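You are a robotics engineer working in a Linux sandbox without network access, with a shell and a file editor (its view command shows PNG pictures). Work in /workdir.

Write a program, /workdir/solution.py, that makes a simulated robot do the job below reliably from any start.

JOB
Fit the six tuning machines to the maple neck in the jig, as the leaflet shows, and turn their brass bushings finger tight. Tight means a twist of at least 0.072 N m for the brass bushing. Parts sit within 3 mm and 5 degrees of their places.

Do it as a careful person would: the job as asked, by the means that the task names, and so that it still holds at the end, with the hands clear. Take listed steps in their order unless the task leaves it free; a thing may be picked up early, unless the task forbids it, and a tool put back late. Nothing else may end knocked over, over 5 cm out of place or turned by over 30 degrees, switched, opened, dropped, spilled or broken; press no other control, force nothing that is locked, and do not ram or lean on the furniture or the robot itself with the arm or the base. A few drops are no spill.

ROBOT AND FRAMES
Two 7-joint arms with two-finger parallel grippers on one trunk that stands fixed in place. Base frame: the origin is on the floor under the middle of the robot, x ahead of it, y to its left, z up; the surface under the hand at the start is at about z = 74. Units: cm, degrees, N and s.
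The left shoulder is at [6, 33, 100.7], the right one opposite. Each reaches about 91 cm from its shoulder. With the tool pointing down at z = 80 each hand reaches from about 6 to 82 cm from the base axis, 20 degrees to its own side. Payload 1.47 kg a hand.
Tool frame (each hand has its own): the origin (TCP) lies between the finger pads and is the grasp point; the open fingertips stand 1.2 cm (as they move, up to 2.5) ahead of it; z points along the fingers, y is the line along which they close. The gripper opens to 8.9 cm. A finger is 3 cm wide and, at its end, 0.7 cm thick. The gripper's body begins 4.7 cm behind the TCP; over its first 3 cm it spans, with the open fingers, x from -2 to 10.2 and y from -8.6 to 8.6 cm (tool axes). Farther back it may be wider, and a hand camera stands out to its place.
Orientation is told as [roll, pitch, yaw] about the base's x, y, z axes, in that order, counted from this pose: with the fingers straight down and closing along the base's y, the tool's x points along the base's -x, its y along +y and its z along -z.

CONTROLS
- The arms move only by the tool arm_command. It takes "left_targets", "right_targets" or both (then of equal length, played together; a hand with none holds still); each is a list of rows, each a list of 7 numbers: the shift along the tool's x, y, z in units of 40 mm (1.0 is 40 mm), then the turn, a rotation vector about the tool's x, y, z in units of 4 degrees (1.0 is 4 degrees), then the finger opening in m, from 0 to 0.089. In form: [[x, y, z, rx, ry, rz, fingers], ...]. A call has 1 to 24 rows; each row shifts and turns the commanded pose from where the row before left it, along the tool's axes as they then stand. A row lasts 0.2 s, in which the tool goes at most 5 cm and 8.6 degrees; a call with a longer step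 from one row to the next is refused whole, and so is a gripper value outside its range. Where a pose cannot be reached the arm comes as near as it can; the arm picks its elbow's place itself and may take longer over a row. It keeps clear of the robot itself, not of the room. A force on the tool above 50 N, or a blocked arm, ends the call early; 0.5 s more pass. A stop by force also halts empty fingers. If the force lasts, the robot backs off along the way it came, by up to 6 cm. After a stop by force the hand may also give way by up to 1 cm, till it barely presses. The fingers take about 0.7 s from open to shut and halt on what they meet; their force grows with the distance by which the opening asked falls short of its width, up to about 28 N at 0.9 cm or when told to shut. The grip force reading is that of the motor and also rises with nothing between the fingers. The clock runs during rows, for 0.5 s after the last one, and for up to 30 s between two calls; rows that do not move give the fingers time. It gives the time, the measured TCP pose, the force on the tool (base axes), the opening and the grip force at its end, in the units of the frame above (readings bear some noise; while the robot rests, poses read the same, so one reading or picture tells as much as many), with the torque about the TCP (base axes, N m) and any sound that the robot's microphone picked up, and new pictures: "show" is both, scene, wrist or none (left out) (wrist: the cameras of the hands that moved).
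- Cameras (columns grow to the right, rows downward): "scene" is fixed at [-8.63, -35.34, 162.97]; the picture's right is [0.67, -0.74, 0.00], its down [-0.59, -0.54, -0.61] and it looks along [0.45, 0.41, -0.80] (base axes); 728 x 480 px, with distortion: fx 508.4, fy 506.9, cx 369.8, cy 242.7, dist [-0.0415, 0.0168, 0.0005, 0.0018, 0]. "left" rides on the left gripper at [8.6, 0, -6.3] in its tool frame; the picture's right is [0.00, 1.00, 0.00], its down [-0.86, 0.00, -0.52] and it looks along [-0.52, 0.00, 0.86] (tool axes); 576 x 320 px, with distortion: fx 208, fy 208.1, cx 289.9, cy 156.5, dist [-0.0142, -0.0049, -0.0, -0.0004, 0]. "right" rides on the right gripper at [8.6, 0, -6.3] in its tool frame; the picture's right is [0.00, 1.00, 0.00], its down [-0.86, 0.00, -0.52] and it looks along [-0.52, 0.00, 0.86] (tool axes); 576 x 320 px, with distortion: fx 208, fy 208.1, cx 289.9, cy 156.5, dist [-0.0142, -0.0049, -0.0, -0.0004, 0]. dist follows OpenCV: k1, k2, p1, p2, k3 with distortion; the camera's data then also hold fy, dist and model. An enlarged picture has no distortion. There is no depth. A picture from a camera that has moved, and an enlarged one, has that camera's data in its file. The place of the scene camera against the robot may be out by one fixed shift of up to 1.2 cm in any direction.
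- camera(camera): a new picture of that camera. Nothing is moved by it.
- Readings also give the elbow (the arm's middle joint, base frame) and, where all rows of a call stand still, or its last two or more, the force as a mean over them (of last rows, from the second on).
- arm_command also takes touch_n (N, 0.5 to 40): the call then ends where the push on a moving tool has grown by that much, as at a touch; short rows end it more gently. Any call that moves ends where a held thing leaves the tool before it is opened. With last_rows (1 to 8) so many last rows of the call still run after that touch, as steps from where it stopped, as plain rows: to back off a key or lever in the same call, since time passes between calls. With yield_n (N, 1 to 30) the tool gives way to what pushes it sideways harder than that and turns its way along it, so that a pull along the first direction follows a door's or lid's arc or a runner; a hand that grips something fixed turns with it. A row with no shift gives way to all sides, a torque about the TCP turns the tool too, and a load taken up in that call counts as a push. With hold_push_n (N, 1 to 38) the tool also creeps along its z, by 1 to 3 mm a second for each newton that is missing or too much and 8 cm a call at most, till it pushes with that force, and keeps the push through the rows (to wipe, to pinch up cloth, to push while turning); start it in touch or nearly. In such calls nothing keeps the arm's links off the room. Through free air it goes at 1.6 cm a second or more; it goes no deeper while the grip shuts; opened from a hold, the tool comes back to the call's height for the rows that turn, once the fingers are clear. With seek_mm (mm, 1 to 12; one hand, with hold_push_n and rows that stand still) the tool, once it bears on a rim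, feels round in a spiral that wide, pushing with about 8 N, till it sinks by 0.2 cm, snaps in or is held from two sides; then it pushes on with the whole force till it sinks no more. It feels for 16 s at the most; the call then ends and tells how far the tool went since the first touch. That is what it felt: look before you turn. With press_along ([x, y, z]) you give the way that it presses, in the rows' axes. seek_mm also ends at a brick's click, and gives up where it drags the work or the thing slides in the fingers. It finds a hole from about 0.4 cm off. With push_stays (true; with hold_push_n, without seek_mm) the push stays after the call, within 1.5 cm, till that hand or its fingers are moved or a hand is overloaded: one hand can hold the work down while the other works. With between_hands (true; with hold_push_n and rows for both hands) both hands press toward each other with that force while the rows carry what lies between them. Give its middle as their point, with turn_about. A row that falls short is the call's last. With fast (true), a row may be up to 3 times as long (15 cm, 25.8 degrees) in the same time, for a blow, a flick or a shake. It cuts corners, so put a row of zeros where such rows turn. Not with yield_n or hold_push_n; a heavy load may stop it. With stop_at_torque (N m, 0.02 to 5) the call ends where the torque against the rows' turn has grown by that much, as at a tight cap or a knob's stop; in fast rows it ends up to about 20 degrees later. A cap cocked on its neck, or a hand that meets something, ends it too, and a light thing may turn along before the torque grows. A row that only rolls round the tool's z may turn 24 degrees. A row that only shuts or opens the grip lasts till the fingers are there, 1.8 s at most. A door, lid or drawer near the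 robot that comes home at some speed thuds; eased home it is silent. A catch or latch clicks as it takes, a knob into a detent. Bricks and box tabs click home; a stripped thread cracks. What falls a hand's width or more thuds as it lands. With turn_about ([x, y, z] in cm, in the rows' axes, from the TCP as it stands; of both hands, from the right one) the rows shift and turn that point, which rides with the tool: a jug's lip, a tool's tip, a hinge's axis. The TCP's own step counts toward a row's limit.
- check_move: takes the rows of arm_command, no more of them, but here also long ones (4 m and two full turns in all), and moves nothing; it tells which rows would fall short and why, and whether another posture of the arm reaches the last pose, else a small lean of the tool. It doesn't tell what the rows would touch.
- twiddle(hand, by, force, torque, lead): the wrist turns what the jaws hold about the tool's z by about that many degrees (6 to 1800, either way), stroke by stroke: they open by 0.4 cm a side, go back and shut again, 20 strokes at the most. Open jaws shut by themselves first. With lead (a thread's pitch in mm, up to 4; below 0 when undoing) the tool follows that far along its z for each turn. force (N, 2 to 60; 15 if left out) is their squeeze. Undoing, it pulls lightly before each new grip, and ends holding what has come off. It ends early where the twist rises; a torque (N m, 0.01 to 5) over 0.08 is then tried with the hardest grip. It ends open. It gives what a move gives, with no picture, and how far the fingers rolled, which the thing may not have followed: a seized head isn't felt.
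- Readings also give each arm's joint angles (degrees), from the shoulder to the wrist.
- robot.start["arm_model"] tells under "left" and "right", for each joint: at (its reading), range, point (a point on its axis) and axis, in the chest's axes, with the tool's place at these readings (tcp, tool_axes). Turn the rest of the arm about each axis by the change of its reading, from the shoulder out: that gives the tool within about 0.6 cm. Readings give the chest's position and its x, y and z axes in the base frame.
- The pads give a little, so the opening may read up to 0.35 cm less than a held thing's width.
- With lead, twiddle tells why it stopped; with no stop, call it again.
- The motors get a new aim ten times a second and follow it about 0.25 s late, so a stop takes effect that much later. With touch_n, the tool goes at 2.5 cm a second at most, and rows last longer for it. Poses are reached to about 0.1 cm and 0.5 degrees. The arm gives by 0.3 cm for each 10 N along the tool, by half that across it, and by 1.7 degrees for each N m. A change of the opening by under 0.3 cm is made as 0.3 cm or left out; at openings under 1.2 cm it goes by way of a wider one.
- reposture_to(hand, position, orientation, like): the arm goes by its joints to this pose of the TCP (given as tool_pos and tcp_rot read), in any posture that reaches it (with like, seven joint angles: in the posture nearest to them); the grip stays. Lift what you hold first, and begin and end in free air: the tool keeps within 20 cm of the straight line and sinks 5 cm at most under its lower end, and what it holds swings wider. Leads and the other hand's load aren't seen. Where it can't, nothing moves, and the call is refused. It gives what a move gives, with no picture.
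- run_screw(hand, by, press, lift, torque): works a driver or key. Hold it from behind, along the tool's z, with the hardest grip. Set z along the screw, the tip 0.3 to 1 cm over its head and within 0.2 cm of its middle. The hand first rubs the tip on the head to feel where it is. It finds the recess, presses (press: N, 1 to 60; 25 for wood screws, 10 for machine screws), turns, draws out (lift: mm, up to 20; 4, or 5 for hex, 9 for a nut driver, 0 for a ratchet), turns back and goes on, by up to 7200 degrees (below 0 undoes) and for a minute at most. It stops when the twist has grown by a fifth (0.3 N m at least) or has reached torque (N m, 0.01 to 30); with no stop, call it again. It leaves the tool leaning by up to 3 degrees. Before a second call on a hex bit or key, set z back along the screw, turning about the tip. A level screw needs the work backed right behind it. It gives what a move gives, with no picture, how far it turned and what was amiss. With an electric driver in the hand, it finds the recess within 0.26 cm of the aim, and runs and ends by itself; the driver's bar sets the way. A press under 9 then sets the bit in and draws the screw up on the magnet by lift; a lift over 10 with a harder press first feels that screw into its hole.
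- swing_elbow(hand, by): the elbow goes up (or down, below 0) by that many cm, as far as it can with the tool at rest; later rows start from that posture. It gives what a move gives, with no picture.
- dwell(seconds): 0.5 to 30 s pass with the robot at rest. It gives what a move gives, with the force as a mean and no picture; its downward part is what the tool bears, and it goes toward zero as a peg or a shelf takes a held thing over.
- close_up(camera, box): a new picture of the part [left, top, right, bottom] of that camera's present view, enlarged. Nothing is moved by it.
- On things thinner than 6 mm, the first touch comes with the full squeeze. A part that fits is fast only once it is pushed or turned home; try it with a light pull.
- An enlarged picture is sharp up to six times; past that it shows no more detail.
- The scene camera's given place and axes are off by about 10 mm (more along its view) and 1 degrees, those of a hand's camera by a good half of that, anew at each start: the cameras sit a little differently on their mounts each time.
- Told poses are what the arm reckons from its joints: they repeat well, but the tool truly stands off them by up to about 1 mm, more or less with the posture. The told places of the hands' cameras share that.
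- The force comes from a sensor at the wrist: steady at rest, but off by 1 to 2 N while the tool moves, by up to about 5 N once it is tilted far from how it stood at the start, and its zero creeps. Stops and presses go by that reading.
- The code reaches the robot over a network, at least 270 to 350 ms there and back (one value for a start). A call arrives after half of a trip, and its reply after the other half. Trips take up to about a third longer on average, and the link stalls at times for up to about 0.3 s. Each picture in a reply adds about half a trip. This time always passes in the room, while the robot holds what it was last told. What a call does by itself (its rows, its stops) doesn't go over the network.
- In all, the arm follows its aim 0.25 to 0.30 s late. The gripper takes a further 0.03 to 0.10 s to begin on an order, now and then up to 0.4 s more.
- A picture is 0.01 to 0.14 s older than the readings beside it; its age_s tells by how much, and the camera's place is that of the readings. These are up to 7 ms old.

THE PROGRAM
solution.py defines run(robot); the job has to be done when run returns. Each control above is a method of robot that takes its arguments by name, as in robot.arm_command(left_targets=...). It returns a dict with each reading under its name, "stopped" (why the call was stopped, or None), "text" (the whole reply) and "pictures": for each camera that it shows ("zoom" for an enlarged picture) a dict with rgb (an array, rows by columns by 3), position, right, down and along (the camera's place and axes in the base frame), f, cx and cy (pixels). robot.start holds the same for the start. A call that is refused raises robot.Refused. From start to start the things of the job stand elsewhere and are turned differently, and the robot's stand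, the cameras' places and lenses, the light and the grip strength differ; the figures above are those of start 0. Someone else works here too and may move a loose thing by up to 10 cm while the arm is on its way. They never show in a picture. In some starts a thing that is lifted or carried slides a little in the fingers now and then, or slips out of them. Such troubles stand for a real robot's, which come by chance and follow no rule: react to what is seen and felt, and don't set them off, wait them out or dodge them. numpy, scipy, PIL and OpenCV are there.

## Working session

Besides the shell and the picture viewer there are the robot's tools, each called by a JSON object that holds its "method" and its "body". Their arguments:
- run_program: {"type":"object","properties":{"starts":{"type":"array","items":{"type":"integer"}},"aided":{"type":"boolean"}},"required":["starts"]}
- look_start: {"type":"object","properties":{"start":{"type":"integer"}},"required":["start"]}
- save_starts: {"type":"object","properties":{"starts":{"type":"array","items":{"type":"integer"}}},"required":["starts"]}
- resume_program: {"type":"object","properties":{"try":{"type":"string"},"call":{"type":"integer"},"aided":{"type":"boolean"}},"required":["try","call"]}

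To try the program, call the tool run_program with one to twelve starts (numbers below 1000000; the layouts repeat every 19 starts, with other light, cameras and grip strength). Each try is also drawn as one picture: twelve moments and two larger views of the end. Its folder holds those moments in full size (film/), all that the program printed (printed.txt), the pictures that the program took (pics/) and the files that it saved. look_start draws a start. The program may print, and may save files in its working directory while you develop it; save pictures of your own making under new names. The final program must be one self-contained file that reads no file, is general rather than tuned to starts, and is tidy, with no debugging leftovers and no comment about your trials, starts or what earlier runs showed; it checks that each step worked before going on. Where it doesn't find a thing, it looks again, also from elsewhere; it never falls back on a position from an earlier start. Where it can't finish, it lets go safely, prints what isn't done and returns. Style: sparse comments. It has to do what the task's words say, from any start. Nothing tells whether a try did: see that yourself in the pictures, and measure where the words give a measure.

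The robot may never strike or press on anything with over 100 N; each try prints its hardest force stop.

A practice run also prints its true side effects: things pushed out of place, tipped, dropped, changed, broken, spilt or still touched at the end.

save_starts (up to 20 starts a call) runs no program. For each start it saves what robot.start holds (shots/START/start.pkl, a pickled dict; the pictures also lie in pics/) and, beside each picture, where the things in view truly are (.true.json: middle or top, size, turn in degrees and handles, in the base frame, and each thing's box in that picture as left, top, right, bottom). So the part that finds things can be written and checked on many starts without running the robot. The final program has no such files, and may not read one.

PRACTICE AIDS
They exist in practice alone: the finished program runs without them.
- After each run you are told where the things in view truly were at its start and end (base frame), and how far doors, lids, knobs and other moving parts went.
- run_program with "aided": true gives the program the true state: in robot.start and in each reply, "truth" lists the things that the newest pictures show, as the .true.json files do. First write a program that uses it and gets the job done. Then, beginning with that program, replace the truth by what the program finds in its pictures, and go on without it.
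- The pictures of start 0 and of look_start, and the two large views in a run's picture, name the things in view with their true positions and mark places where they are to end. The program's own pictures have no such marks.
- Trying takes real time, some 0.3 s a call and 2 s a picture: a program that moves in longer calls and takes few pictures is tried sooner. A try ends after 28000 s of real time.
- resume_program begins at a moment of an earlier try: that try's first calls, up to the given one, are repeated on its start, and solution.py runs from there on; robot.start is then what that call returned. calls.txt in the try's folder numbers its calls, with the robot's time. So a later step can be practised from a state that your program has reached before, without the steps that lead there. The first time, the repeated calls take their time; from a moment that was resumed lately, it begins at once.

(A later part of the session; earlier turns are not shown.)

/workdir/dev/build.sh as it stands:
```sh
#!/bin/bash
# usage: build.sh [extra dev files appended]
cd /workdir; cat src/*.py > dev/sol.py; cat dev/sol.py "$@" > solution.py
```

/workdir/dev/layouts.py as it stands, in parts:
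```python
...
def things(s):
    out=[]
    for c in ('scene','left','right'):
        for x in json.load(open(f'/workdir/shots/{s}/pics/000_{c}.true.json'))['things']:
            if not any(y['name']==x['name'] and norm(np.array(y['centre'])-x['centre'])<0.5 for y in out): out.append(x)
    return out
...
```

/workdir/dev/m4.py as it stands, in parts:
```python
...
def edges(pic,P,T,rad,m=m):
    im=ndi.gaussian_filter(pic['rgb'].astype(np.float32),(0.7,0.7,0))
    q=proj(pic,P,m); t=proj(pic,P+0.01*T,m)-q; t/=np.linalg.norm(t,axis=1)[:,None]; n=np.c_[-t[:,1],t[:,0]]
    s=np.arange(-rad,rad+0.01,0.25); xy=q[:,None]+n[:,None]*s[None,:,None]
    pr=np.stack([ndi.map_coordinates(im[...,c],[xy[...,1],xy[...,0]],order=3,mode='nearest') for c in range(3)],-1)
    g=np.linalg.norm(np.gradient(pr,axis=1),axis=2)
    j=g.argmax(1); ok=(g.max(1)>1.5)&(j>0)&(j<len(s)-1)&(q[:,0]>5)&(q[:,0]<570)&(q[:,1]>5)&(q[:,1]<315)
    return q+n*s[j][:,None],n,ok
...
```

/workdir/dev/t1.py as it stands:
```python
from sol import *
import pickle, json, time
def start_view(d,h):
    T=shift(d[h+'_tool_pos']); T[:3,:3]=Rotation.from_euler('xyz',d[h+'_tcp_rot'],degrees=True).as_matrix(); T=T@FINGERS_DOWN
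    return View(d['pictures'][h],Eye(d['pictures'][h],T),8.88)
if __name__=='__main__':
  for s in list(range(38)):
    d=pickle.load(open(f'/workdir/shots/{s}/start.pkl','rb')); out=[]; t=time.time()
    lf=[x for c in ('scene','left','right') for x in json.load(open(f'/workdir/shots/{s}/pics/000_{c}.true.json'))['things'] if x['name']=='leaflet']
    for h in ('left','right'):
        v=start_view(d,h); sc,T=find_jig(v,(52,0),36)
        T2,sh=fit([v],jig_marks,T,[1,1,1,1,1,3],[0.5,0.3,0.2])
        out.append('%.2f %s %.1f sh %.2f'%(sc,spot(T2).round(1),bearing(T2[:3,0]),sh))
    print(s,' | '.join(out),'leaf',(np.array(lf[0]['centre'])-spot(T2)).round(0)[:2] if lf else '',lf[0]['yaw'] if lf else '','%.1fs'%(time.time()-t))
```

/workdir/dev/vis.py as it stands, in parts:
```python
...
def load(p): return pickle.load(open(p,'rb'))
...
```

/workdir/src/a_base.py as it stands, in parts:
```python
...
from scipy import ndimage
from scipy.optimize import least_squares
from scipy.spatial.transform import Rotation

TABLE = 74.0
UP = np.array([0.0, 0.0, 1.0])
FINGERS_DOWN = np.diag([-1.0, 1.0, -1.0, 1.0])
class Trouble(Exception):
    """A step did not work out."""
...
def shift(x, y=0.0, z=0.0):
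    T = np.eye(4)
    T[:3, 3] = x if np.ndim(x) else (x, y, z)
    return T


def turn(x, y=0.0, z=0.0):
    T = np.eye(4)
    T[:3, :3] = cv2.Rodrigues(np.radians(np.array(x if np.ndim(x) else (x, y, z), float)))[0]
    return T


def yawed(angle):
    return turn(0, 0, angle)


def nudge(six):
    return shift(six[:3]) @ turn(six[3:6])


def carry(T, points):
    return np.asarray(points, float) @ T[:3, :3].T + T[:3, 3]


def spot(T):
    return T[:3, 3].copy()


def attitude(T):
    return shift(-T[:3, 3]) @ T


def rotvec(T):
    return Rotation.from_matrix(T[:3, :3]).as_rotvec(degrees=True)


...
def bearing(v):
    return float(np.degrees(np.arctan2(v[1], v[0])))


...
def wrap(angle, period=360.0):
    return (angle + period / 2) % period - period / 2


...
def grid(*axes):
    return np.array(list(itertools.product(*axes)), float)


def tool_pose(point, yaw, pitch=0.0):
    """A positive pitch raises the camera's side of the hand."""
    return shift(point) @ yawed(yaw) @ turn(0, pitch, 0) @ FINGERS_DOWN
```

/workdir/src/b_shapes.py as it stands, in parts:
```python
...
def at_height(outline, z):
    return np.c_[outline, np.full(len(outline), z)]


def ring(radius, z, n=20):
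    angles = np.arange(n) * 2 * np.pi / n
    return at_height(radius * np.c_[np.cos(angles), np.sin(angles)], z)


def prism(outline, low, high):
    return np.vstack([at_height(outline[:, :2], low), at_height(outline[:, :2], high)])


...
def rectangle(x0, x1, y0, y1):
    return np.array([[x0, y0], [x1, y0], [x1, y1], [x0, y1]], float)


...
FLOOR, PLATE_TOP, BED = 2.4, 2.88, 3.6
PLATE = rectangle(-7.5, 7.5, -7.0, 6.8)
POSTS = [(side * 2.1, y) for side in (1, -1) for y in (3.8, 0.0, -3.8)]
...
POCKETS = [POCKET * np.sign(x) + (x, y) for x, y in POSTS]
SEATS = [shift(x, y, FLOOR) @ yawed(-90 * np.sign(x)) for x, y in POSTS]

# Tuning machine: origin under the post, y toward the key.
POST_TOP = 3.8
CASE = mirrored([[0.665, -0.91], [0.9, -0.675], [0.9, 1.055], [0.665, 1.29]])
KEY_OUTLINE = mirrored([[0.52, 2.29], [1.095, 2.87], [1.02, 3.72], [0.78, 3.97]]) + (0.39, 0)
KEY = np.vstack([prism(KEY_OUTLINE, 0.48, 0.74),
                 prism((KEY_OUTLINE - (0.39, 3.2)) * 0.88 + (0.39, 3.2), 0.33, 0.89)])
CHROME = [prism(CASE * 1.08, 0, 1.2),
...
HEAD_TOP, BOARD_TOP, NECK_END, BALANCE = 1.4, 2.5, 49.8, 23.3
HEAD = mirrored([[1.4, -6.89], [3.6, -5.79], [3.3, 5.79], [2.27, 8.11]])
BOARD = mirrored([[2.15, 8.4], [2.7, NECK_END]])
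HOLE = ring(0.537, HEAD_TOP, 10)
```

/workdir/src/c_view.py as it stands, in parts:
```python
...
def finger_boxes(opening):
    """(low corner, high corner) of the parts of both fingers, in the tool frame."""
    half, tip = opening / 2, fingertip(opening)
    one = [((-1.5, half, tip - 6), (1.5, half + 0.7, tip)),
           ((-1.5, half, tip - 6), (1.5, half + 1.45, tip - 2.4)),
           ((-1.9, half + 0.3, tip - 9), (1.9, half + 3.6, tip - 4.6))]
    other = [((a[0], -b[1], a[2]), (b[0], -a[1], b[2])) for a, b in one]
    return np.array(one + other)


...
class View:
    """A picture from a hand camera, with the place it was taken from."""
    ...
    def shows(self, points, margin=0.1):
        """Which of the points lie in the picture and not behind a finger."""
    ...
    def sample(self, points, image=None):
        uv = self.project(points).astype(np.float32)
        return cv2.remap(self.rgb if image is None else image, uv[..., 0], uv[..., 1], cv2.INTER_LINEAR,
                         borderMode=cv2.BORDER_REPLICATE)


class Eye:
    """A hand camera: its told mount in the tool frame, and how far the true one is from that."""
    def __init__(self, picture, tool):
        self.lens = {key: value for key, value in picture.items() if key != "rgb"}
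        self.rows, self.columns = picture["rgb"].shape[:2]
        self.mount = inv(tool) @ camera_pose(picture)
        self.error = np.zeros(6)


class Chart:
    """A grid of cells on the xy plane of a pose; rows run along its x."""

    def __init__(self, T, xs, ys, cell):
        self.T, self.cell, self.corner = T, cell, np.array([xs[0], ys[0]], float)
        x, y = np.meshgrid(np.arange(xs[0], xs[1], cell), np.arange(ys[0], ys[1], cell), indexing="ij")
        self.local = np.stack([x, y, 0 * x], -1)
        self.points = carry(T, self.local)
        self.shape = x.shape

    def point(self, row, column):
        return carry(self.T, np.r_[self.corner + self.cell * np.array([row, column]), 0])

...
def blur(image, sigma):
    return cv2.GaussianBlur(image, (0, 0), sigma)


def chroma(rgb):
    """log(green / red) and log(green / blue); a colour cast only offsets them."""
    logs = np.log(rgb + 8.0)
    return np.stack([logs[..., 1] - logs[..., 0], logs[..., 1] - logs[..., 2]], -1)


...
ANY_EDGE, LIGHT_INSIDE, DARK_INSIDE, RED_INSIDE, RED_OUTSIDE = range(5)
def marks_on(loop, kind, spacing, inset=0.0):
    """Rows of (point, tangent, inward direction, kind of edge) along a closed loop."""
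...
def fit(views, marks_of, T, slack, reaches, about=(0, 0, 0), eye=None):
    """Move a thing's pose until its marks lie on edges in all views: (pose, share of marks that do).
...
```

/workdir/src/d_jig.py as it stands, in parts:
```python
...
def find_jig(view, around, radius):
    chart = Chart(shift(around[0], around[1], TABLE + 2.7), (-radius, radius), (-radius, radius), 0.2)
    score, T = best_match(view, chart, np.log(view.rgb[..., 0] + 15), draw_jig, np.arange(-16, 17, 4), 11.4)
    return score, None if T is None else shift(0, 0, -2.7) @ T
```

View /tmp/m.png

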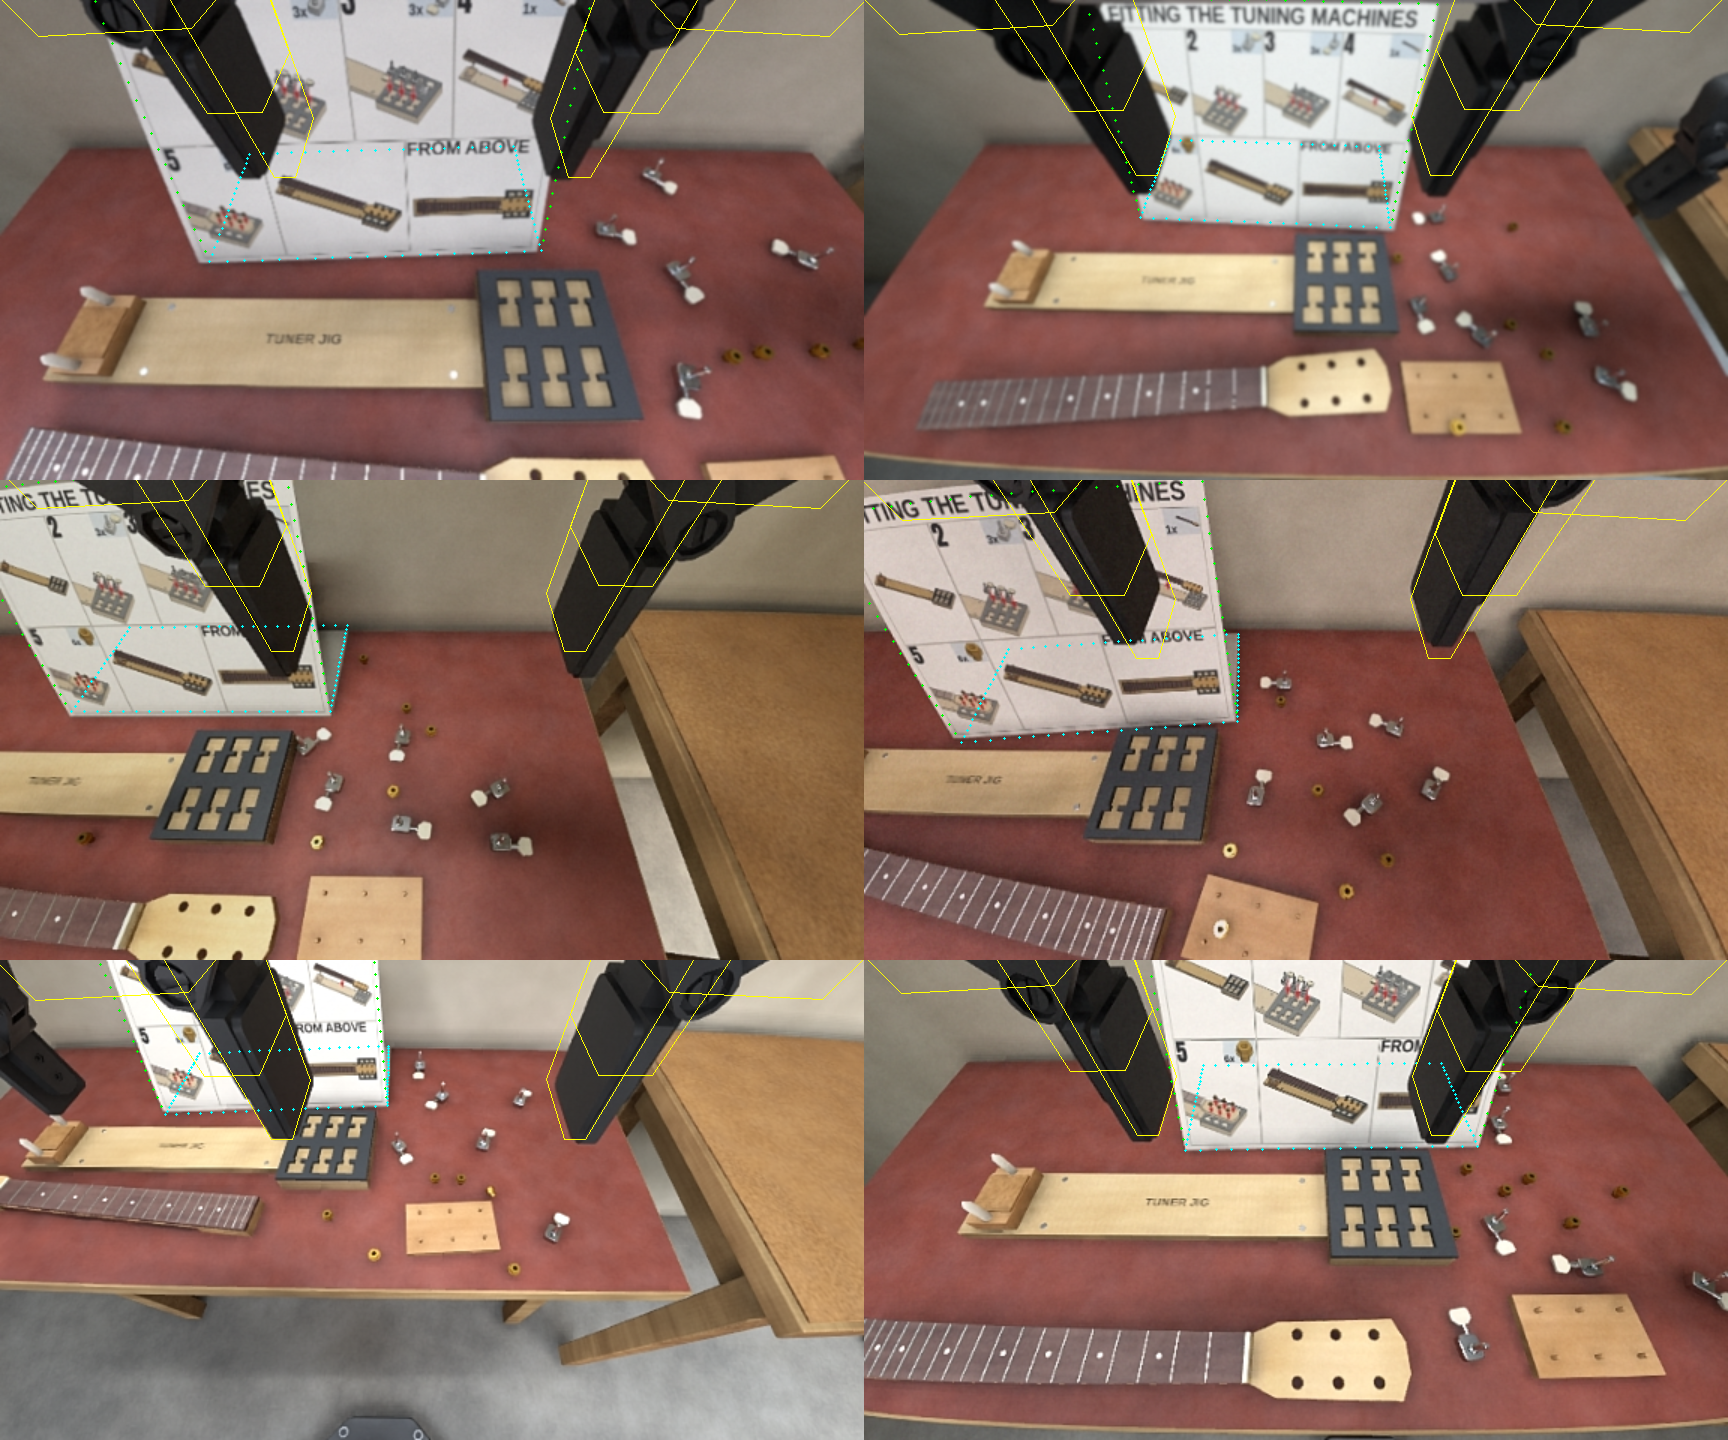

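```bash
cd /workdir && python3 - <<'E'
import re
p='src/a_base.py'; s=open(p).read()
s=s.replace("from scipy.optimize import least_squares\n","from scipy.spatial import ConvexHull\n")
open(p,'w').write(s)
p='src/b_shapes.py'; s=open(p).read()
s=s.replace("""SEATS = [shift(x, y, FLOOR) @ yawed(-90 * np.sign(x)) for x, y in POSTS]
""","""SEATS = [shift(x, y, FLOOR) @ yawed(-90 * np.sign(x)) for x, y in POSTS]
JIG = [prism(PLATE, 0, PLATE_TOP), prism(rectangle(-4.6, 4.6, 6, 51), 0, 1.2),
       prism(rectangle(-4.3, 4.3, 43, 50), 0, BED), prism(rectangle(-3.8, 3.8, 46.1, 47.3), 0, 7.7)]

# Leaflet: origin under the middle of its lower edge, x toward its back.
SHEET = np.array([[0, -21, 0], [0, 21, 0], [13.4, 21, 26.5], [13.4, -21, 26.5]], float)
LEAFLET = [np.vstack([SHEET, at_height(rectangle(13.4, 19.3, -21, 21), 0), SHEET + (0.6, 0, 0)])]
""")
s+='''
# The hand behind its fingers, as (low corner, high corner) in the tool frame.
HAND = np.array([[(-2.2, -5.3, -8), (2.2, 5.3, -4.7)], [(-4, -5.3, -16), (4, 5.3, -7.2)],
                 [(-6, -2.2, -12), (-2, 2.2, -7.4)], [(7.6, -2.4, -9.6), (10.8, 2.4, -5.6)],
                 [(8, -2.4, -9.6), (12.2, 2.4, -6.8)], [(3, -1.5, -13), (9, 1.5, -8)],
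                 [(-4.6, -4.6, -30), (4.6, 4.6, -14)]], float)
'''
s=s.replace("HOLE = ring(0.537, HEAD_TOP, 10)\n\n","HOLE = ring(0.537, HEAD_TOP, 10)\nNECK = [prism(HEAD, 0, HEAD_TOP), prism(BOARD * (1.02, 1), 0, BOARD_TOP + 0.2)]\n")
open(p,'w').write(s+"\n")
p='src/c_view.py'; s=open(p).read()
s=s.replace("((-1.9, half + 0.3, tip - 9), (1.9, half + 3.6, tip - 4.6))]","((-1.9, half + 0.3, tip - 9), (1.9, half + 4.1, tip - 5.0))]")
s=s.replace("""        self.error = np.zeros(6)

""","""        self.error = np.zeros(6)
        self.table = None

    def box(self, tool, point, width):
        \"\"\"The part of the picture that spans that width around a point.\"\"\"
        x, y, depth = carry(inv(tool @ self.mount @ nudge(self.error)), point)
        size = np.array([self.columns, self.rows])
        half = size / 2 * np.clip(width * self.lens["f"] / depth / self.columns, 1 / 6, 1)
        middle = np.array([self.lens["cx"], self.lens["cy"]]) + self.lens["f"] * np.array([x, y]) / depth
        middle = np.clip(middle, half, size - half)
        return [int(round(v)) for v in (*(middle - half), *(middle + half))]

""")
open(p,'w').write(s)
E
cat > src/e_room.py <<'E'
# ---------------------------------------------------------------- the room

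class Solid:
    """A convex obstacle, with the distance to keep from it."""

    def __init__(self, points, margin=0.0):
        hull = ConvexHull(points)
        self.corners, self.margin = points[hull.vertices], margin
        planes = np.unique(hull.equations.round(4), axis=0)
        self.normals, self.offsets = planes[:, :3], planes[:, 3]

    def distance(self, points):
        return (points @ self.normals.T + self.offsets).max(-1)

    def hides(self, points, eye, margin=0.0):
        """Which points lie in the solid or behind it."""
        rate = (points - eye) @ self.normals.T + 1e-9
        crossing = (margin - eye @ self.normals.T - self.offsets) / rate
        enter = np.where(rate < 0, crossing, 0).max(-1)
        return enter < np.where(rate > 0, crossing, 1).min(-1).clip(max=1)


def solids_of(shape, T, margin=0.0):
    return [Solid(carry(T, points), margin) for points in shape]


def clearance(poses, boxes, solids):
    """For each tool pose, how far at least the boxes that ride on it stay from the solids."""
    poses = np.asarray(poses)
    axes, places = poses[:, :3, :3], poses[:, :3, 3]
    middle, half = boxes.mean(1), (boxes[:, 1] - boxes[:, 0]) / 2
    least = np.full(len(poses), 9.0)
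    for solid in solids:
        local = (solid.corners - places[:, None]) @ axes
        by_box = np.maximum(boxes[:, 0] - local.max(1)[:, None], local.min(1)[:, None] - boxes[:, 1]).max(-1)
        normals = solid.normals @ axes
        offsets = places @ solid.normals.T + solid.offsets
        by_solid = (normals @ middle.T - abs(normals) @ half.T + offsets[..., None]).max(1)
        least = np.minimum(least, np.maximum(by_box, by_solid).min(1) - solid.margin)
    return least


def table_colour(view, jig):
    """The commonest chroma around the jig's plate."""
    points = carry(jig, at_height(grid(np.arange(-20, 8, 0.5), np.arange(-30, 25, 0.5)), 0))
    colours = chroma(view.sample(points[None], blur(view.rgb, 1)))[0][view.shows(points, 0.8)]
    colour = np.median(colours, 0)
    for width in (0.3, 0.2, 0.15):
        colour = np.median(colours[norm(colours - colour, axis=1) <= max(width, norm(colours - colour, axis=1).min())], 0)
    return colour


def tint(view, smooth=0.8):
    """The picture's chroma, counted from the table's."""
    return chroma(blur(view.rgb, smooth)) - view.eye.table


def like_table(tints):
    return (tints[..., 0] < 0.3) & (abs(tints[..., 1]) < 0.2)


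def find_table(views, jig):
    """The table's edges in the jig's frame: (near, far, right, left)."""
    chart = Chart(jig, (-45, 50), (-90, 110), 0.5)
    bare = sum(view.shows(chart.points, 1.0) & like_table(view.sample(chart.points, tint(view))) for view in views)
    labels, _ = ndimage.label(ndimage.binary_opening(bare > 0, iterations=3))
    sizes = np.bincount(labels.ravel())
    sizes[0] = 0
    cells = chart.local[(sizes > 0.1 * sizes.max())[labels]]
    return tuple(np.percentile(cells[:, :2], [0.3, 99.7], axis=0).T.ravel())


SHEET_MARKS = marks_on(SHEET, LIGHT_INSIDE, 1.2, 1.0)
SHEET_MARKS = SHEET_MARKS[SHEET_MARKS[:, 2] < 14]


def find_leaflet(views, jig):
    """The pose behind the jig at which the sheet's border is lightest against what lies outside it."""
    places = grid(np.arange(5, 22, 0.7), np.arange(-25, 45, 0.8), [0])
    plate = Solid(carry(jig, JIG[0]))
    best = (0.0, None)
    for angle in np.arange(-15, 16, 2.5):
        score = 0
        for view in views:
            light = np.log(blur(view.rgb[..., 2], 0.7) + 20).astype(np.float32)
            inner, outer = (carry(jig, places[:, None] + carry(yawed(angle), SHEET_MARKS[::2, :3]
                                                               + side * SHEET_MARKS[::2, 6:9])) for side in (0.5, -0.7))
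            seen = view.shows(inner, 0.8) & ~plate.hides(outer, spot(view.camera))
            score = score + (np.clip(view.sample(inner, light) - view.sample(outer, light), -0.3, 0.6) * seen).sum(1)
        if score.max() > best[0]:
            best = (score.max(), jig @ shift(places[score.argmax()]) @ yawed(angle))
    return best
E
cat > dev/t3.py <<'E'
from layouts import *
import sys
for s in range(0,38,int(sys.argv[1])):
    d=pickle.load(open(f'/workdir/shots/{s}/start.pkl','rb')); t=time.time()
    vs=[start_view(d,h) for h in('left','right')]
    sc,J=max((find_jig(v,(52,0),36) for v in vs),key=lambda a:a[0])
    for v in vs: v.eye.table=table_colour(v,J)
    tb=find_table(vs,J); t1=time.time()
    sc,L=find_leaflet(vs,J)
    lf=[x for x in things(s)+things((s+19)%38) if x['name']=='leaflet']
    T=shift(lf[0]['centre'][0],lf[0]['centre'][1],74)@yawed(lf[0]['yaw']+90)@shift(-19.3/2,0,0) if lf else L
    print(s,[v.eye.table.round(2) for v in vs],np.round(tb,1),'%.1f'%sc,(spot(L)-spot(T)).round(1),round(bearing(L[:3,0])-bearing(T[:3,0]),1),'%.1f %.1f'%(t1-t,time.time()-t1))
E
dev/build.sh && cd dev && python3 t3.py 1
```

```text
0 [array([-0.49,  0.04], dtype=float32), array([-0.43,  0.02], dtype=float32)] [-13.   32.  -53.5  71. ] 26.8 [-0.3  0.3  0. ] 0.5 0.7 1.2
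1 [array([-0.49,  0.12], dtype=float32), array([-0.47,  0.12], dtype=float32)] [-22.5  29.5 -51.   70. ] 12.6 [-0.4  0.5  0. ] -0.5 0.7 1.3
2 [array([-0.11,  0.24], dtype=float32), array([-0.45,  0.1 ], dtype=float32)] [-16.   49.  -51.5  98. ] 18.5 [0.2 0.6 0. ] 1.0 0.7 1.3
3 [array([-0.52,  0.1 ], dtype=float32), array([-0.49,  0.09], dtype=float32)] [-23.5  29.5 -52.   73. ] 12.4 [0.9 0.  0. ] 2.0 0.7 1.4
4 [array([-0.48,  0.1 ], dtype=float32), array([-0.46,  0.05], dtype=float32)] [-23.   33.  -51.   71.5] 15.4 [ 0.8 -0.1  0. ] 2.0 0.9 1.5
5 [array([-0.45,  0.06], dtype=float32), array([-0.43,  0.06], dtype=float32)] [-23.   31.5 -52.5  70. ] 25.9 [-0.4 -0.   0. ] 0.5 0.9 1.6
6 [array([-0.49,  0.11], dtype=float32), array([-0.42,  0.11], dtype=float32)] [-18.5  31.  -52.5  70.5] 18.3 [0.4 0.  0. ] 2.5 0.9 1.5
7 [array([-0.46,  0.08], dtype=float32), array([-0.44,  0.06], dtype=float32)] [-22.   32.  -51.5  71. ] 22.5 [ 0.3 -0.   0. ] -1.5 0.8 1.6
8 [array([-0.53,  0.12], dtype=float32), array([-0.49,  0.08], dtype=float32)] [-22.5  32.  -52.5  72. ] 20.1 [0.7 0.9 0. ] -1.0 0.8 1.6
9 [array([-0.52,  0.12], dtype=float32), array([-0.48,  0.1 ], dtype=float32)] [-18.5  31.  -52.5  71. ] 23.3 [-0.2 -0.6  0. ] 0.0 0.9 1.6
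10 [array([-0.56,  0.1 ], dtype=float32), array([-0.49,  0.09], dtype=float32)] [-22.  31. -52.  67.] 15.5 [-0.5 -3.4  0. ] 0.5 0.8 1.5
11 [array([-0.49,  0.08], dtype=float32), array([-0.41,  0.05], dtype=float32)] [-21.   31.5 -52.5  69.5] 26.9 [-0.1 -0.4  0. ] 1.0 0.9 1.6
12 [array([-0.49,  0.11], dtype=float32), array([-0.5 ,  0.11], dtype=float32)] [-22.5  33.  -52.   70.5] 13.7 [0. 0. 0.] 0.0 0.9 1.7
13 [array([-0.55,  0.17], dtype=float32), array([-0.49,  0.11], dtype=float32)] [-24.5  30.  -52.   70.5] 12.7 [ 0.9 -0.2  0. ] 2.0 0.9 1.5
14 [array([-0.51,  0.09], dtype=float32), array([-0.45,  0.04], dtype=float32)] [-22.5  32.  -52.   70.5] 17.6 [0.9 0.3 0. ] 4.0 0.9 1.7
15 [array([-0.48,  0.05], dtype=float32), array([-0.46,  0.04], dtype=float32)] [-23.   30.  -51.   70.5] 20.1 [0.3 0.4 0. ] -0.5 0.8 1.5
16 [array([-0.13,  0.23], dtype=float32), array([-0.5 ,  0.09], dtype=float32)] [-19.5  41.  -61.   98.5] 23.8 [ 0.9 -0.2  0. ] -0.5 0.8 1.3
17 [array([-0.51,  0.09], dtype=float32), array([-0.47,  0.07], dtype=float32)] [-24.   30.5 -54.   70.5] 16.3 [ 1.4 -0.9  0. ] 3.5 0.7 1.3
18 [array([-0.53,  0.12], dtype=float32), array([-0.55,  0.09], dtype=float32)] [-19.5  31.  -52.   71.5] 22.7 [0.9 0.6 0. ] 0.0 0.7 1.4
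19 [array([-0.51,  0.08], dtype=float32), array([-0.44,  0.05], dtype=float32)] [-15.   30.5 -53.5  69.5] 22.7 [ 0.7 -0.1  0. ] 0.5 0.7 1.4
20 [array([-0.45,  0.05], dtype=float32), array([-0.49,  0.08], dtype=float32)] [-23.5  30.5 -52.5  70. ] 15.7 [-0.2 -0.7  0. ] -0.5 0.8 1.4
21 [array([-0.49,  0.1 ], dtype=float32), array([-0.49,  0.11], dtype=float32)] [-23.5  30.8 -52.   69.5] 19.6 [0.5 0.  0. ] 1.0 0.7 1.4
22 [array([-0.5 ,  0.09], dtype=float32), array([-0.51,  0.1 ], dtype=float32)] [-24.   30.5 -54.   73.5] 15.4 [1.5 0.4 0. ] -0.5 0.7 1.4
23 [array([-0.5 ,  0.13], dtype=float32), array([-0.55,  0.16], dtype=float32)] [-23.   31.  -53.   72.5] 13.8 [1.4 0.7 0. ] 2.0 0.9 1.5
24 [array([-0.1 ,  0.24], dtype=float32), array([-0.45,  0.03], dtype=float32)] [-17.   42.  -70.   90.5] 16.4 [ 0.6 -0.   0. ] 0.5 0.8 1.6
25 [array([-0.58,  0.16], dtype=float32), array([-0.45,  0.11], dtype=float32)] [-10.   33.5 -52.5  72.5] 17.3 [-1.  -0.4  0. ] 0.0 0.8 1.4
26 [array([-0.52,  0.08], dtype=float32), array([-0.45,  0.06], dtype=float32)] [-23.   31.5 -54.   69.5] 24.5 [0.6 0.2 0. ] 1.0 0.7 1.3
27 [array([-0.5 ,  0.08], dtype=float32), array([-0.47,  0.06], dtype=float32)] [-23.5  31.  -52.   71.5] 26.5 [0.  0.3 0. ] -1.0 0.8 1.4
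28 [array([-0.53,  0.1 ], dtype=float32), array([-0.5 ,  0.05], dtype=float32)] [-17.5  31.5 -52.5  71. ] 21.9 [-0.6 -0.8  0. ] 0.0 0.9 1.7
29 [array([-0.48,  0.04], dtype=float32), array([-0.47,  0.06], dtype=float32)] [-22.5  30.  -51.5  70. ] 19.0 [-0.1 -0.8  0. ] 3.0 0.9 1.8
30 [array([-0.55,  0.17], dtype=float32), array([-0.5 ,  0.13], dtype=float32)] [-23.   31.  -52.   70.5] 20.2 [ 1.5 -0.2  0. ] 1.0 0.9 1.7
31 [array([-0.59,  0.17], dtype=float32), array([-0.46,  0.1 ], dtype=float32)] [-23.   31.5 -53.   70. ] 16.0 [0. 0. 0.] 0.0 0.9 1.7
32 [array([-0.45,  0.03], dtype=float32), array([-0.44,  0.04], dtype=float32)] [-22.   32.  -51.   69.5] 21.2 [-1.  -0.2  0. ] -0.5 0.8 1.5
33 [array([-0.47,  0.1 ], dtype=float32), array([-0.46,  0.11], dtype=float32)] [-22.5  32.5 -51.7  70.5] 14.4 [1.1 1.1 0. ] 4.0 0.9 1.5
34 [array([-0.48,  0.06], dtype=float32), array([-0.44,  0.03], dtype=float32)] [-18.5  31.5 -52.   71.5] 17.7 [-0.5 -0.4  0. ] 2.0 0.7 1.3
35 [array([-0.51,  0.08], dtype=float32), array([-0.47,  0.06], dtype=float32)] [-20.5  31.  -51.5  71. ] 20.2 [0.5 0.2 0. ] -0.5 0.8 1.5
36 [array([-0.5 ,  0.13], dtype=float32), array([-0.46,  0.12], dtype=float32)] [-22.5  31.  -52.   71.5] 16.9 [0.6 0.7 0. ] 1.0 0.8 1.4
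37 [array([-0.54,  0.13], dtype=float32), array([-0.44,  0.09], dtype=float32)] [-22.5  31.  -52.5  70. ] 21.3 [-0.1  0.4  0. ] 0.0 0.7 1.5
```

```bash
cd /workdir && python3 - <<'E'
p='src/e_room.py'; s=open(p).read()
a=s.index('def table_colour'); b=s.index('def tint(')
s=s[:a]+'''def table_colour(view, jig):
    """The chroma of the table, which is the reddest thing around the jig."""
    points = carry(jig, at_height(grid(np.arange(-20, 8, 0.5), np.arange(-30, 25, 0.5)), 0))
    colours = chroma(view.sample(points[None], blur(view.rgb, 1)))[0][view.shows(points, 0.8)]
    return np.median(colours[colours[:, 0] < np.percentile(colours[:, 0], 15) + 0.15], 0)


'''+s[b:]
s+='''

class Room:
    """What is known of the table and the things on it."""

    def __init__(self):
        self.jig = self.leaflet = self.neck = self.edges = None
        self.parts, self.clutter = [], []

    def furniture(self):
        """The jig, and the leaflet and the wall with room to spare."""
        if self.jig is None:
            return []
        solids = solids_of(JIG, self.jig)
        if self.leaflet is not None:
            solids += solids_of(LEAFLET, self.leaflet, 1.0)
        if self.edges is not None:
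            far = self.edges[1]
            solids += solids_of([prism(rectangle(far, far + 50, -200, 200), -50, 150)], self.jig)
        return solids

    def solids(self, but=None):
        things = [thing for thing in self.parts + [self.neck] if thing is not None and thing is not but]
        return self.furniture() + self.clutter + [solid for thing in things for solid in thing.solids]

    def on_table(self, points, margin=0.0):
        near, far, right, left = self.edges
        x, y, _ = np.moveaxis(carry(inv(self.jig), points), -1, 0)
        return (x > near + margin) & (x < far - margin) & (y > right + margin) & (y < left - margin)


'''
open(p,'w').write(s)
E
cat > src/f_arm.py <<'E'
# ---------------------------------------------------------------- the arms

def tool_angles(T):
    """Yaw, pitch and roll of a tool pose."""
    return Rotation.from_matrix((T @ FINGERS_DOWN)[:3, :3]).as_euler("ZYX", degrees=True)


def halfway(A, B):
    step = inv(A) @ B
    return A @ shift(spot(step) / 2) @ turn(rotvec(step) / 2)


def raised(T, z):
    return shift(0, 0, z - T[2, 3]) @ T


class Arm:
    """One arm with its gripper and camera."""

    def __init__(self, robot, name, room):
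        self.robot, self.name, self.room = robot, name, room
        self.reading = robot.start
        self.aim = self.pose
        self.opening = min(self.read("grip_width"), 8.9)
        self.shoulder = np.add(robot.start["chest position"], robot.start["arm_model"][name]["point"][0])
        self.side = np.sign(self.shoulder[1])
        self.eye = Eye(robot.start["pictures"][name], self.pose)
        self.load = np.zeros((0, 2, 3))
        self.held = None

    def read(self, key):
        return self.reading[f"{self.name}_{key}"]

    @property
    def pose(self):
        T = shift(self.read("tool_pos"))
        T[:3, :3] = Rotation.from_euler("xyz", self.read("tcp_rot"), degrees=True).as_matrix()
        return T @ FINGERS_DOWN

    def boxes(self, opening=None):
        return np.vstack([finger_boxes(self.read("grip_width") if opening is None else opening), HAND, self.load])

    def wrist(self, T):
        """How far the last joint is from the middle of its range, where the camera faces away from the shoulder."""
        return wrap(bearing(T[:3, 1]) + 90 - bearing(spot(T) - self.shoulder))

    def slack(self, T):
        """How many cm of reach are left at this pose."""
        flange = carry(T, (0, 0, -24.7)) - self.shoulder
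        along = flange @ T[:3, 2]
        across = np.sqrt(max(flange @ flange - along ** 2, 0))
        return min(64.6 - np.hypot(across - 7.6, along), norm(flange[:2]) - 15)

    def reaches(self, T, spare=0.3):
        return self.slack(T) > spare and abs(self.wrist(T)) < 146

    def course(self, A, B, step=4.0):
        """Poses from A to B, turning the way that the wrist can."""
        a, b = tool_angles(A), tool_angles(B)
        sweep = wrap(bearing(spot(B) - self.shoulder) - bearing(spot(A) - self.shoulder))
        b[0] = a[0] + self.wrist(B) - self.wrist(A) + sweep
        count = int(max(norm(spot(B) - spot(A)) / step, norm(b - a) / min(8.0, 4 * step))) + 1
        poses = []
        for share in np.arange(1, count + 1) / count:
            yaw, pitch, roll = a + share * (b - a)
            poses.append(tool_pose(spot(A) + share * (spot(B) - spot(A)), yaw, pitch) @ turn(-roll, 0, 0))
        return poses

    def note(self, reply, aim=None):
        """Rows go on from the commanded pose, which lies between the last aim and the measured pose."""
        self.reading = reply
        near = aim is not None and not reply["stopped"] and norm(spot(aim) - spot(self.pose)) < 0.4
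        self.aim = halfway(self.pose, aim) if near else self.pose
        return reply["stopped"]

    def follow(self, poses, **options):
        """Pass through the poses; returns why the arm stopped early, if it did."""
        for first in range(0, len(poses), 24):
            chunk = poses[first:first + 24]
            steps = [inv(a) @ b for a, b in zip([self.aim] + chunk, chunk)]
            rows = [[*map(float, np.r_[spot(step), rotvec(step)] / 4), self.opening / 100] for step in steps]
            stopped = self.note(self.robot.arm_command(**{f"{self.name}_targets": rows}, **options), chunk[-1])
            if stopped:
                return stopped
        return None

    def glide(self, *stops, step=4.0, **options):
        poses, last = [], self.aim
        for stop in stops:
            poses += self.course(last, stop, step)
            last = stop
        return self.follow(poses, **options)

    def move(self, *stops, step=4.0):
        stopped = self.glide(*stops, step=step)
        if stopped or norm(spot(self.pose) - spot(stops[-1])) > 0.7:
            raise Trouble(f"the {self.name} arm did not get where it was sent ({stopped})")

    def settle(self, T, within=0.04):
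        for _ in range(3):
            if norm(spot(self.pose) - spot(T)) < within:
                break
            self.move(T)

    def fingers(self, opening):
        self.opening = opening
        self.follow([self.aim])
        return self.read("grip_width")

    def routes(self, T):
        """Ways to T over the things: straight, or by a place in the open where the hand turns."""
        A = self.aim
        front = self.room.jig[0, 3] - 13 if self.room.jig is not None else 35
        hubs = [None] + [(x, y) for x in (front, 32) for y in (A[1, 3], T[1, 3], (A[1, 3] + T[1, 3]) / 2)]
        low = max(A[2, 3], T[2, 3])
        for heights in ([low, low + 2, low + 5], [low + 9, low + 14], [max(low, TABLE + 33)]):
            for hub, z in itertools.product(hubs, heights):
                turning = [shift(*hub, z) @ attitude(end) for end in (A, T)] if hub else []
                if all(abs(self.wrist(P) - self.wrist(end)) < 90 and self.reaches(P) for P, end in zip(turning, (A, T))):
                    yield [raised(A, z), *turning, raised(T, z), T]

    def travel(self, T, step=4.0):
        solids, boxes = self.room.solids(self.held), self.boxes(max(self.opening, self.read("grip_width")))
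        enough = min(1.0, clearance([self.aim, T], boxes, solids).min() - 0.1)
        for stops in self.routes(T):
            poses = [P for a, b in zip(stops, stops[1:-1]) for P in [a] + self.course(a, b, 2.0)]
            if min(map(self.slack, poses)) > min(0, self.slack(self.aim)) and clearance(poses, boxes, solids).min() > enough:
                return self.move(*stops, step=step)
        raise Trouble(f"no free way for the {self.name} arm")

    def park(self):
        T = tool_pose((27, 45 * self.side, TABLE + 31), 90 * self.side)
        if norm(spot(self.pose) - spot(T)) > 1:
            self.travel(T)

    def snap(self, point=None, width=None):
        """A picture, enlarged to span that width around the point."""
        if point is None:
            picture = self.robot.camera(camera=self.name)["pictures"][self.name]
        else:
            picture = self.robot.close_up(camera=self.name, box=self.eye.box(self.pose, point, width))["pictures"]["zoom"]
        return View(picture, self.eye, self.read("grip_width"))

    def viewpoints(self, point, distance, yaw, pitch):
        """Free poses that give a clear sight of the point, those nearest to the wish first."""
        camera = self.eye.mount @ nudge(self.eye.error)
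        wishes = sorted(grid(np.arange(-165, 181, 15), (0, 12, -12, 24, -24, 36), (0, 4, 9, 16)),
                        key=lambda w: abs(w[0]) / 2 + abs(w[1]) + 3 * w[2])
        poses = [tool_pose(point, yaw + dyaw, pitch + dpitch) @ shift(-carry(camera, (0, 0, distance + farther)))
                 for dyaw, dpitch, farther in wishes if -25 <= pitch + dpitch <= 50]
        poses = [T for T in poses if self.reaches(T, 1.0) and carry(T, (0, 0, 2.5))[2] > TABLE + 3]
        solids, furniture = self.room.solids(self.held), self.room.furniture()
        for first in range(0, len(poses), 40):
            batch = poses[first:first + 40]
            for T, room in zip(batch, clearance(batch, self.boxes(), solids)):
                if room > 1.2 and not any(solid.hides(point + 0.3 * UP, spot(T @ camera)) for solid in furniture):
                    yield T

    def look(self, point, distance, yaw, pitch, width):
        T = next(self.viewpoints(point, distance, yaw, pitch), None)
        if T is None:
            raise Trouble(f"the {self.name} hand has no view of the place")
        self.travel(T)
        return self.snap(point, width)


E
cat > src/j_job.py <<'E'
# ---------------------------------------------------------------- the job

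class Job:
    def __init__(self, robot):
        self.robot, self.room = robot, Room()
        self.left, self.right = Arm(robot, "left", self.room), Arm(robot, "right", self.room)
        self.arms = (self.left, self.right)

    def use(self, arm):
        """Get the other arm out of the way."""
        (self.right if arm is self.left else self.left).park()
        return arm

    def find_the_jig(self):
        views = [View(self.robot.start["pictures"][arm.name], arm.eye, arm.opening) for arm in self.arms]
        for x in (38, 50, 30, None):
            score, jig = max((find_jig(view, (52, 0), 36) for view in views), key=lambda found: found[0])
            if score > 0.45:
                return jig, views
            if x is None:
                raise Trouble("the jig is nowhere to be seen")
            views = []
            for arm in self.arms:
                arm.move(raised(arm.pose, TABLE + 34), tool_pose((x, 18 * arm.side, TABLE + 34), 20 * arm.side, 15))
                views.append(arm.snap())

    def map_room(self, views):
        room = self.room
        room.edges = find_table(views, room.jig)
        score, leaflet = find_leaflet(views, room.jig)
        if score < 5:
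            raise Trouble("the leaflet is nowhere to be seen")
        room.leaflet, _ = fit(views, lambda eye: SHEET_MARKS, leaflet, [1, 1, 0.01, 0.01, 0.01, 3], [1.0, 0.6])

    def calibrate(self, arm):
        """Find the true place of a hand's camera from views of the jig from several sides."""
        jig, views = self.room.jig, []
        middle = carry(jig, (0, 0, PLATE_TOP))
        for yaw, pitch in ((0, 14), (90, 22), (90, -14), (-90, -8), (-90, 14)):
            views.append(arm.look(middle, 22, yaw * arm.side, pitch, 30))
        for reaches in ([1.2, 0.8, 0.5, 0.3, 0.15, 0.1], [1.8, 1.2, 0.8, 0.5, 0.5, 0.3, 0.15, 0.1]):
            arm.eye.error = np.zeros(6)
            found, share = fit(views, jig_marks, jig, [2, 2, 1, 0.5, 0.5, 3], reaches, eye=arm.eye)
            if share > 0.7:
                arm.jig = found
                self.room.jig = shift(spot(found)) @ yawed(bearing(found[:3, 0]))
                return views
        raise Trouble(f"the {arm.name} camera could not be calibrated on the jig")

    def get_bearings(self):
        self.room.jig, views = self.find_the_jig()
        for view in views:
            view.eye.table = table_colour(view, self.room.jig)
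        self.map_room(views)
        for arm in self.arms:
            self.use(arm).fingers(2.2)
            self.calibrate(arm)
            views.append(arm.look(carry(self.room.jig, (-2, 28 * arm.side + 10, 0)), 40, 0, 12, 200))
        self.map_room(views)


E
cat > dev/c1.py <<'E'
import pickle, time
LOG=[]
def keep(tag, view, **extra):
    p=dict(view.picture); p['rgb']=cv2.imencode('.png',p['rgb'])[1]
    LOG.append(dict(tag=tag, picture=p, hand=view.eye.name, opening=view.opening, **extra))
def run(robot):
    job=Job(robot); t0=time.time()
    for a in job.arms: a.eye.name=a.name
    snap=Arm.snap; state={'tag':'cal'}
    def spy(self,*a,**k):
        v=snap(self,*a,**k); keep(state['tag'],v,point=a[0] if a else None); return v
    Arm.snap=spy
    truth={}
    def learn(r):
        for t in r.get('truth',[]):
            if not any(u['name']==t['name'] and norm(np.array(u['centre'])-t['centre'])<0.3 for u in truth.values()): truth[len(truth)]=t
    learn(robot.start)
    try:
        job.get_bearings()
        room=job.room
        for a in job.arms: print(a.name,a.eye.error.round(2),spot(a.jig).round(2),rotvec(a.jig).round(2),a.eye.table)
        print('edges',np.round(room.edges,1),'leaflet',spot(room.leaflet).round(1),bearing(room.leaflet[:3,0]),job.right.reading['clock'],time.time()-t0)
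        arm=job.use(job.right); state['tag']='tile'
        for yaw,pitch in ((-90,8),):
          for Y,Xs in ((-42,(18,0,-16)),(-26,(-16,0,18)),(-12,(18,0,-16)),(4,(-14,)),(22,(-14,))):
            for X in Xs:
                try: arm.look(carry(room.jig,(X,Y,0)),27,yaw if Y<0 else 0,pitch,36)
                except Trouble as e: print('tile',X,Y,e)
                learn(robot.camera(camera='right')) if X==0 else None
        things=list(truth.values())
        bush=sorted([t for t in things if t['name']=='brass bushing'],key=lambda t:-t['tilt']-10*(t['centre'][2]>75.3)-t['centre'][1]/100)
        tun=[t for t in things if t['name']=='tuning machine']
        rng=np.random.default_rng(int(abs(room.jig[0,3]*1000)))
        for t in bush[:3]+tun[:2]:
            state['tag']='close'; P=np.array(t['centre'],float); P[2]-=0 if t in bush else 0.7
            for pitch in (rng.uniform(5,25),-5):
                try:
                    arm.look(P,19,rng.uniform(-180,180),pitch,9 if t in bush else 13); LOG[-1]['thing']=t
                except Trouble as e: print('close',t['centre'],e)
        arm=job.use(job.left); state['tag']='neck'
        n=[t for t in things if t['name']=='maple neck'][0]
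        N=shift(n['centre'][0],n['centre'][1],74)@yawed(n['yaw']+90)@shift(0,-21.45,0)
        for Y,d,w in ((22,42,200),(0,24,30),(23,24,30),(46,24,30)):
            try: arm.look(carry(N,(0,Y,2)),d,30,15,w)
            except Trouble as e: print('neck',Y,e)
        learn(robot.camera(camera='left'))
    finally:
        Arm.snap=snap
        print('clock',job.left.reading['clock'],'real',time.time()-t0,len(LOG))
        pickle.dump(dict(log=LOG,truth=list(truth.values()),eyes={a.name:dict(vars(a.eye)) for a in job.arms},jigs={a.name:getattr(a,'jig',None) for a in job.arms},room={k:getattr(job.room,k) for k in('jig','leaflet','edges')}),open('data.pkl','wb'))
E
dev/build.sh dev/c1.py && python3 -c "import solution"
```

```text
(no output)
```

{"method": "run_program", "body": {"starts": [0,3], "aided": true}}

```text
start 0: the program crashed; ended at 28 s after 13 calls; force stops 0; side effects: none; picture: runs/012_start0/film.png
truly, at the start (base frame, cm): maple neck middle [30.7, 23.9, 75.4], turned -93.0 degrees; tuning machine middle [38.6, -10.4, 75.9], turned 80.0 degrees; tuning machine middle [23.8, -32.4, 75.9], turned 95.0 degrees; tuning machine middle [66.8, -18.4, 75.9], turned 140.0 degrees; tuning machine middle [54.3, -31.7, 75.9], turned -34.0 degrees; tuning machine middle [57.4, -8.9, 75.9], turned 169.0 degrees; tuning machine middle [50.5, -15.1, 75.9], turned 114.0 degrees; brass bushing middle [42.7, -33.1, 74.7], turned 171.0 degrees; brass bushing middle [41.7, -16.6, 74.7], turned -98.0 degrees; brass bushing middle [22.4, -4.9, 74.7], turned -60.0 degrees; brass bushing middle [42.1, -27.1, 74.7], turned 109.0 degrees; brass bushing middle [23.0, 13.6, 74.7], turned 94.0 degrees; brass bushing middle [42.1, -20.3, 74.7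], turned -83.0 degrees; leaflet middle [63.5, 23.2, 87.3], turned -88.0 degrees; small peg board middle [28.5, -16.0, 74.9], turned -90.0 degrees
truly, at the end (base frame, cm): maple neck middle [30.7, 23.9, 75.4], turned -93.0 degrees; tuning machine middle [38.6, -10.4, 75.9], turned 80.0 degrees; tuning machine middle [23.8, -32.4, 75.9], turned 95.0 degrees; tuning machine middle [66.8, -18.4, 75.9], turned 140.0 degrees; tuning machine middle [54.3, -31.7, 75.9], turned -34.0 degrees; tuning machine middle [57.4, -8.9, 75.9], turned 169.0 degrees; tuning machine middle [50.5, -15.1, 75.9], turned 114.0 degrees; brass bushing middle [42.7, -33.1, 74.7], turned 171.0 degrees; brass bushing middle [41.7, -16.6, 74.7], turned -98.0 degrees; brass bushing middle [22.4, -4.9, 74.7], turned -60.0 degrees; brass bushing middle [42.1, -27.1, 74.7], turned 109.0 degrees; brass bushing middle [23.0, 13.6, 74.7], turned 94.0 degrees; brass bushing middle [42.1, -20.3, 74.7], turned -83.0 degrees; leaflet middle [63.5, 23.2, 87.3], turned -88.0 degrees; small peg board middle [28.5, -16.0, 74.9], turned -90.0 degrees
clock 27.0 real 22.39942216873169 5
Traceback (most recent call last):
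  File "solution.py", line 822, in run
    job.get_bearings()
    ~~~~~~~~~~~~~~~~^^
  File "solution.py", line 800, in get_bearings
    views.append(arm.look(carry(self.room.jig, (-2, 28 * arm.side + 10, 0)), 40, 0, 12, 200))
                 ~~~~~~~~^^^^^^^^^^^^^^^^^^^^^^^^^^^^^^^^^^^^^^^^^^^^^^^^^^^^^^^^^^^^^^^^^^^
  File "solution.py", line 738, in look
    raise Trouble(f"the {self.name} hand has no view of the place")
<run_path>.Trouble: the left hand has no view of the place

start 3: the program crashed; ended at 8 s after 2 calls; force stops 0; side effects: none; picture: runs/012_start3/film.png
truly, at the start (base frame, cm): maple neck middle [52.6, 40.3, 75.4], turned 85.0 degrees; tuning machine middle [66.5, -23.1, 75.9], turned -107.0 degrees; tuning machine middle [49.4, -32.0, 75.9], turned -119.0 degrees; tuning machine middle [76.4, -14.6, 75.9], turned 57.0 degrees; tuning machine middle [77.4, -31.1, 75.9], turned -115.0 degrees; tuning machine middle [63.4, -8.6, 75.9], turned 125.0 degrees; tuning machine middle [85.5, -11.0, 75.9], turned 93.0 degrees; brass bushing middle [50.8, 1.6, 74.7], turned 15.0 degrees; brass bushing middle [55.5, -23.0, 74.6], turned -14.0 degrees; brass bushing middle [42.9, -24.7, 74.7], turned 61.0 degrees; brass bushing middle [44.8, -5.9, 74.7], turned -124.0 degrees; brass bushing middle [57.8, -14.2, 74.7], turned 95.0 degrees; brass bushing middle [57.7, -18.3, 74.7], turned -127.0 degrees; small peg board middle [49.4, -16.5, 74.9], turned -86.0 degrees; leaflet middle [83.6, 16.1, 87.3], turned -87.0 degrees
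truly, at the end (base frame, cm): maple neck middle [52.6, 40.3, 75.4], turned 85.0 degrees; tuning machine middle [66.5, -23.1, 75.9], turned -107.0 degrees; tuning machine middle [49.4, -32.0, 75.9], turned -119.0 degrees; tuning machine middle [76.4, -14.6, 75.9], turned 57.0 degrees; tuning machine middle [77.4, -31.1, 75.9], turned -115.0 degrees; tuning machine middle [63.4, -8.6, 75.9], turned 125.0 degrees; tuning machine middle [85.5, -11.0, 75.9], turned 93.0 degrees; brass bushing middle [50.8, 1.6, 74.7], turned 15.0 degrees; brass bushing middle [55.5, -23.0, 74.6], turned -14.0 degrees; brass bushing middle [42.9, -24.7, 74.7], turned 61.0 degrees; brass bushing middle [44.8, -5.9, 74.7], turned -124.0 degrees; brass bushing middle [57.8, -14.2, 74.7], turned 95.0 degrees; brass bushing middle [57.7, -18.3, 74.7], turned -127.0 degrees; small peg board middle [49.4, -16.5, 74.9], turned -86.0 degrees; leaflet middle [83.6, 16.1, 87.3], turned -87.0 degrees
clock 7.6 real 6.570497512817383 0
Traceback (most recent call last):
  File "solution.py", line 822, in run
    job.get_bearings()
    ~~~~~~~~~~~~~~~~^^
  File "solution.py", line 799, in get_bearings
    self.calibrate(arm)
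    ~~~~~~~~~~~~~~^^^^^
  File "solution.py", line 782, in calibrate
    views.append(arm.look(middle, 22, yaw * arm.side, pitch, 30))
                 ~~~~~~~~^^^^^^^^^^^^^^^^^^^^^^^^^^^^^^^^^^^^^^^
  File "solution.py", line 739, in look
    self.travel(T)
    ~~~~~~~~~~~^^^
  File "solution.py", line 705, in travel
    raise Trouble(f"no free way for the {self.name} arm")
<run_path>.Trouble: no free way for the left arm
```

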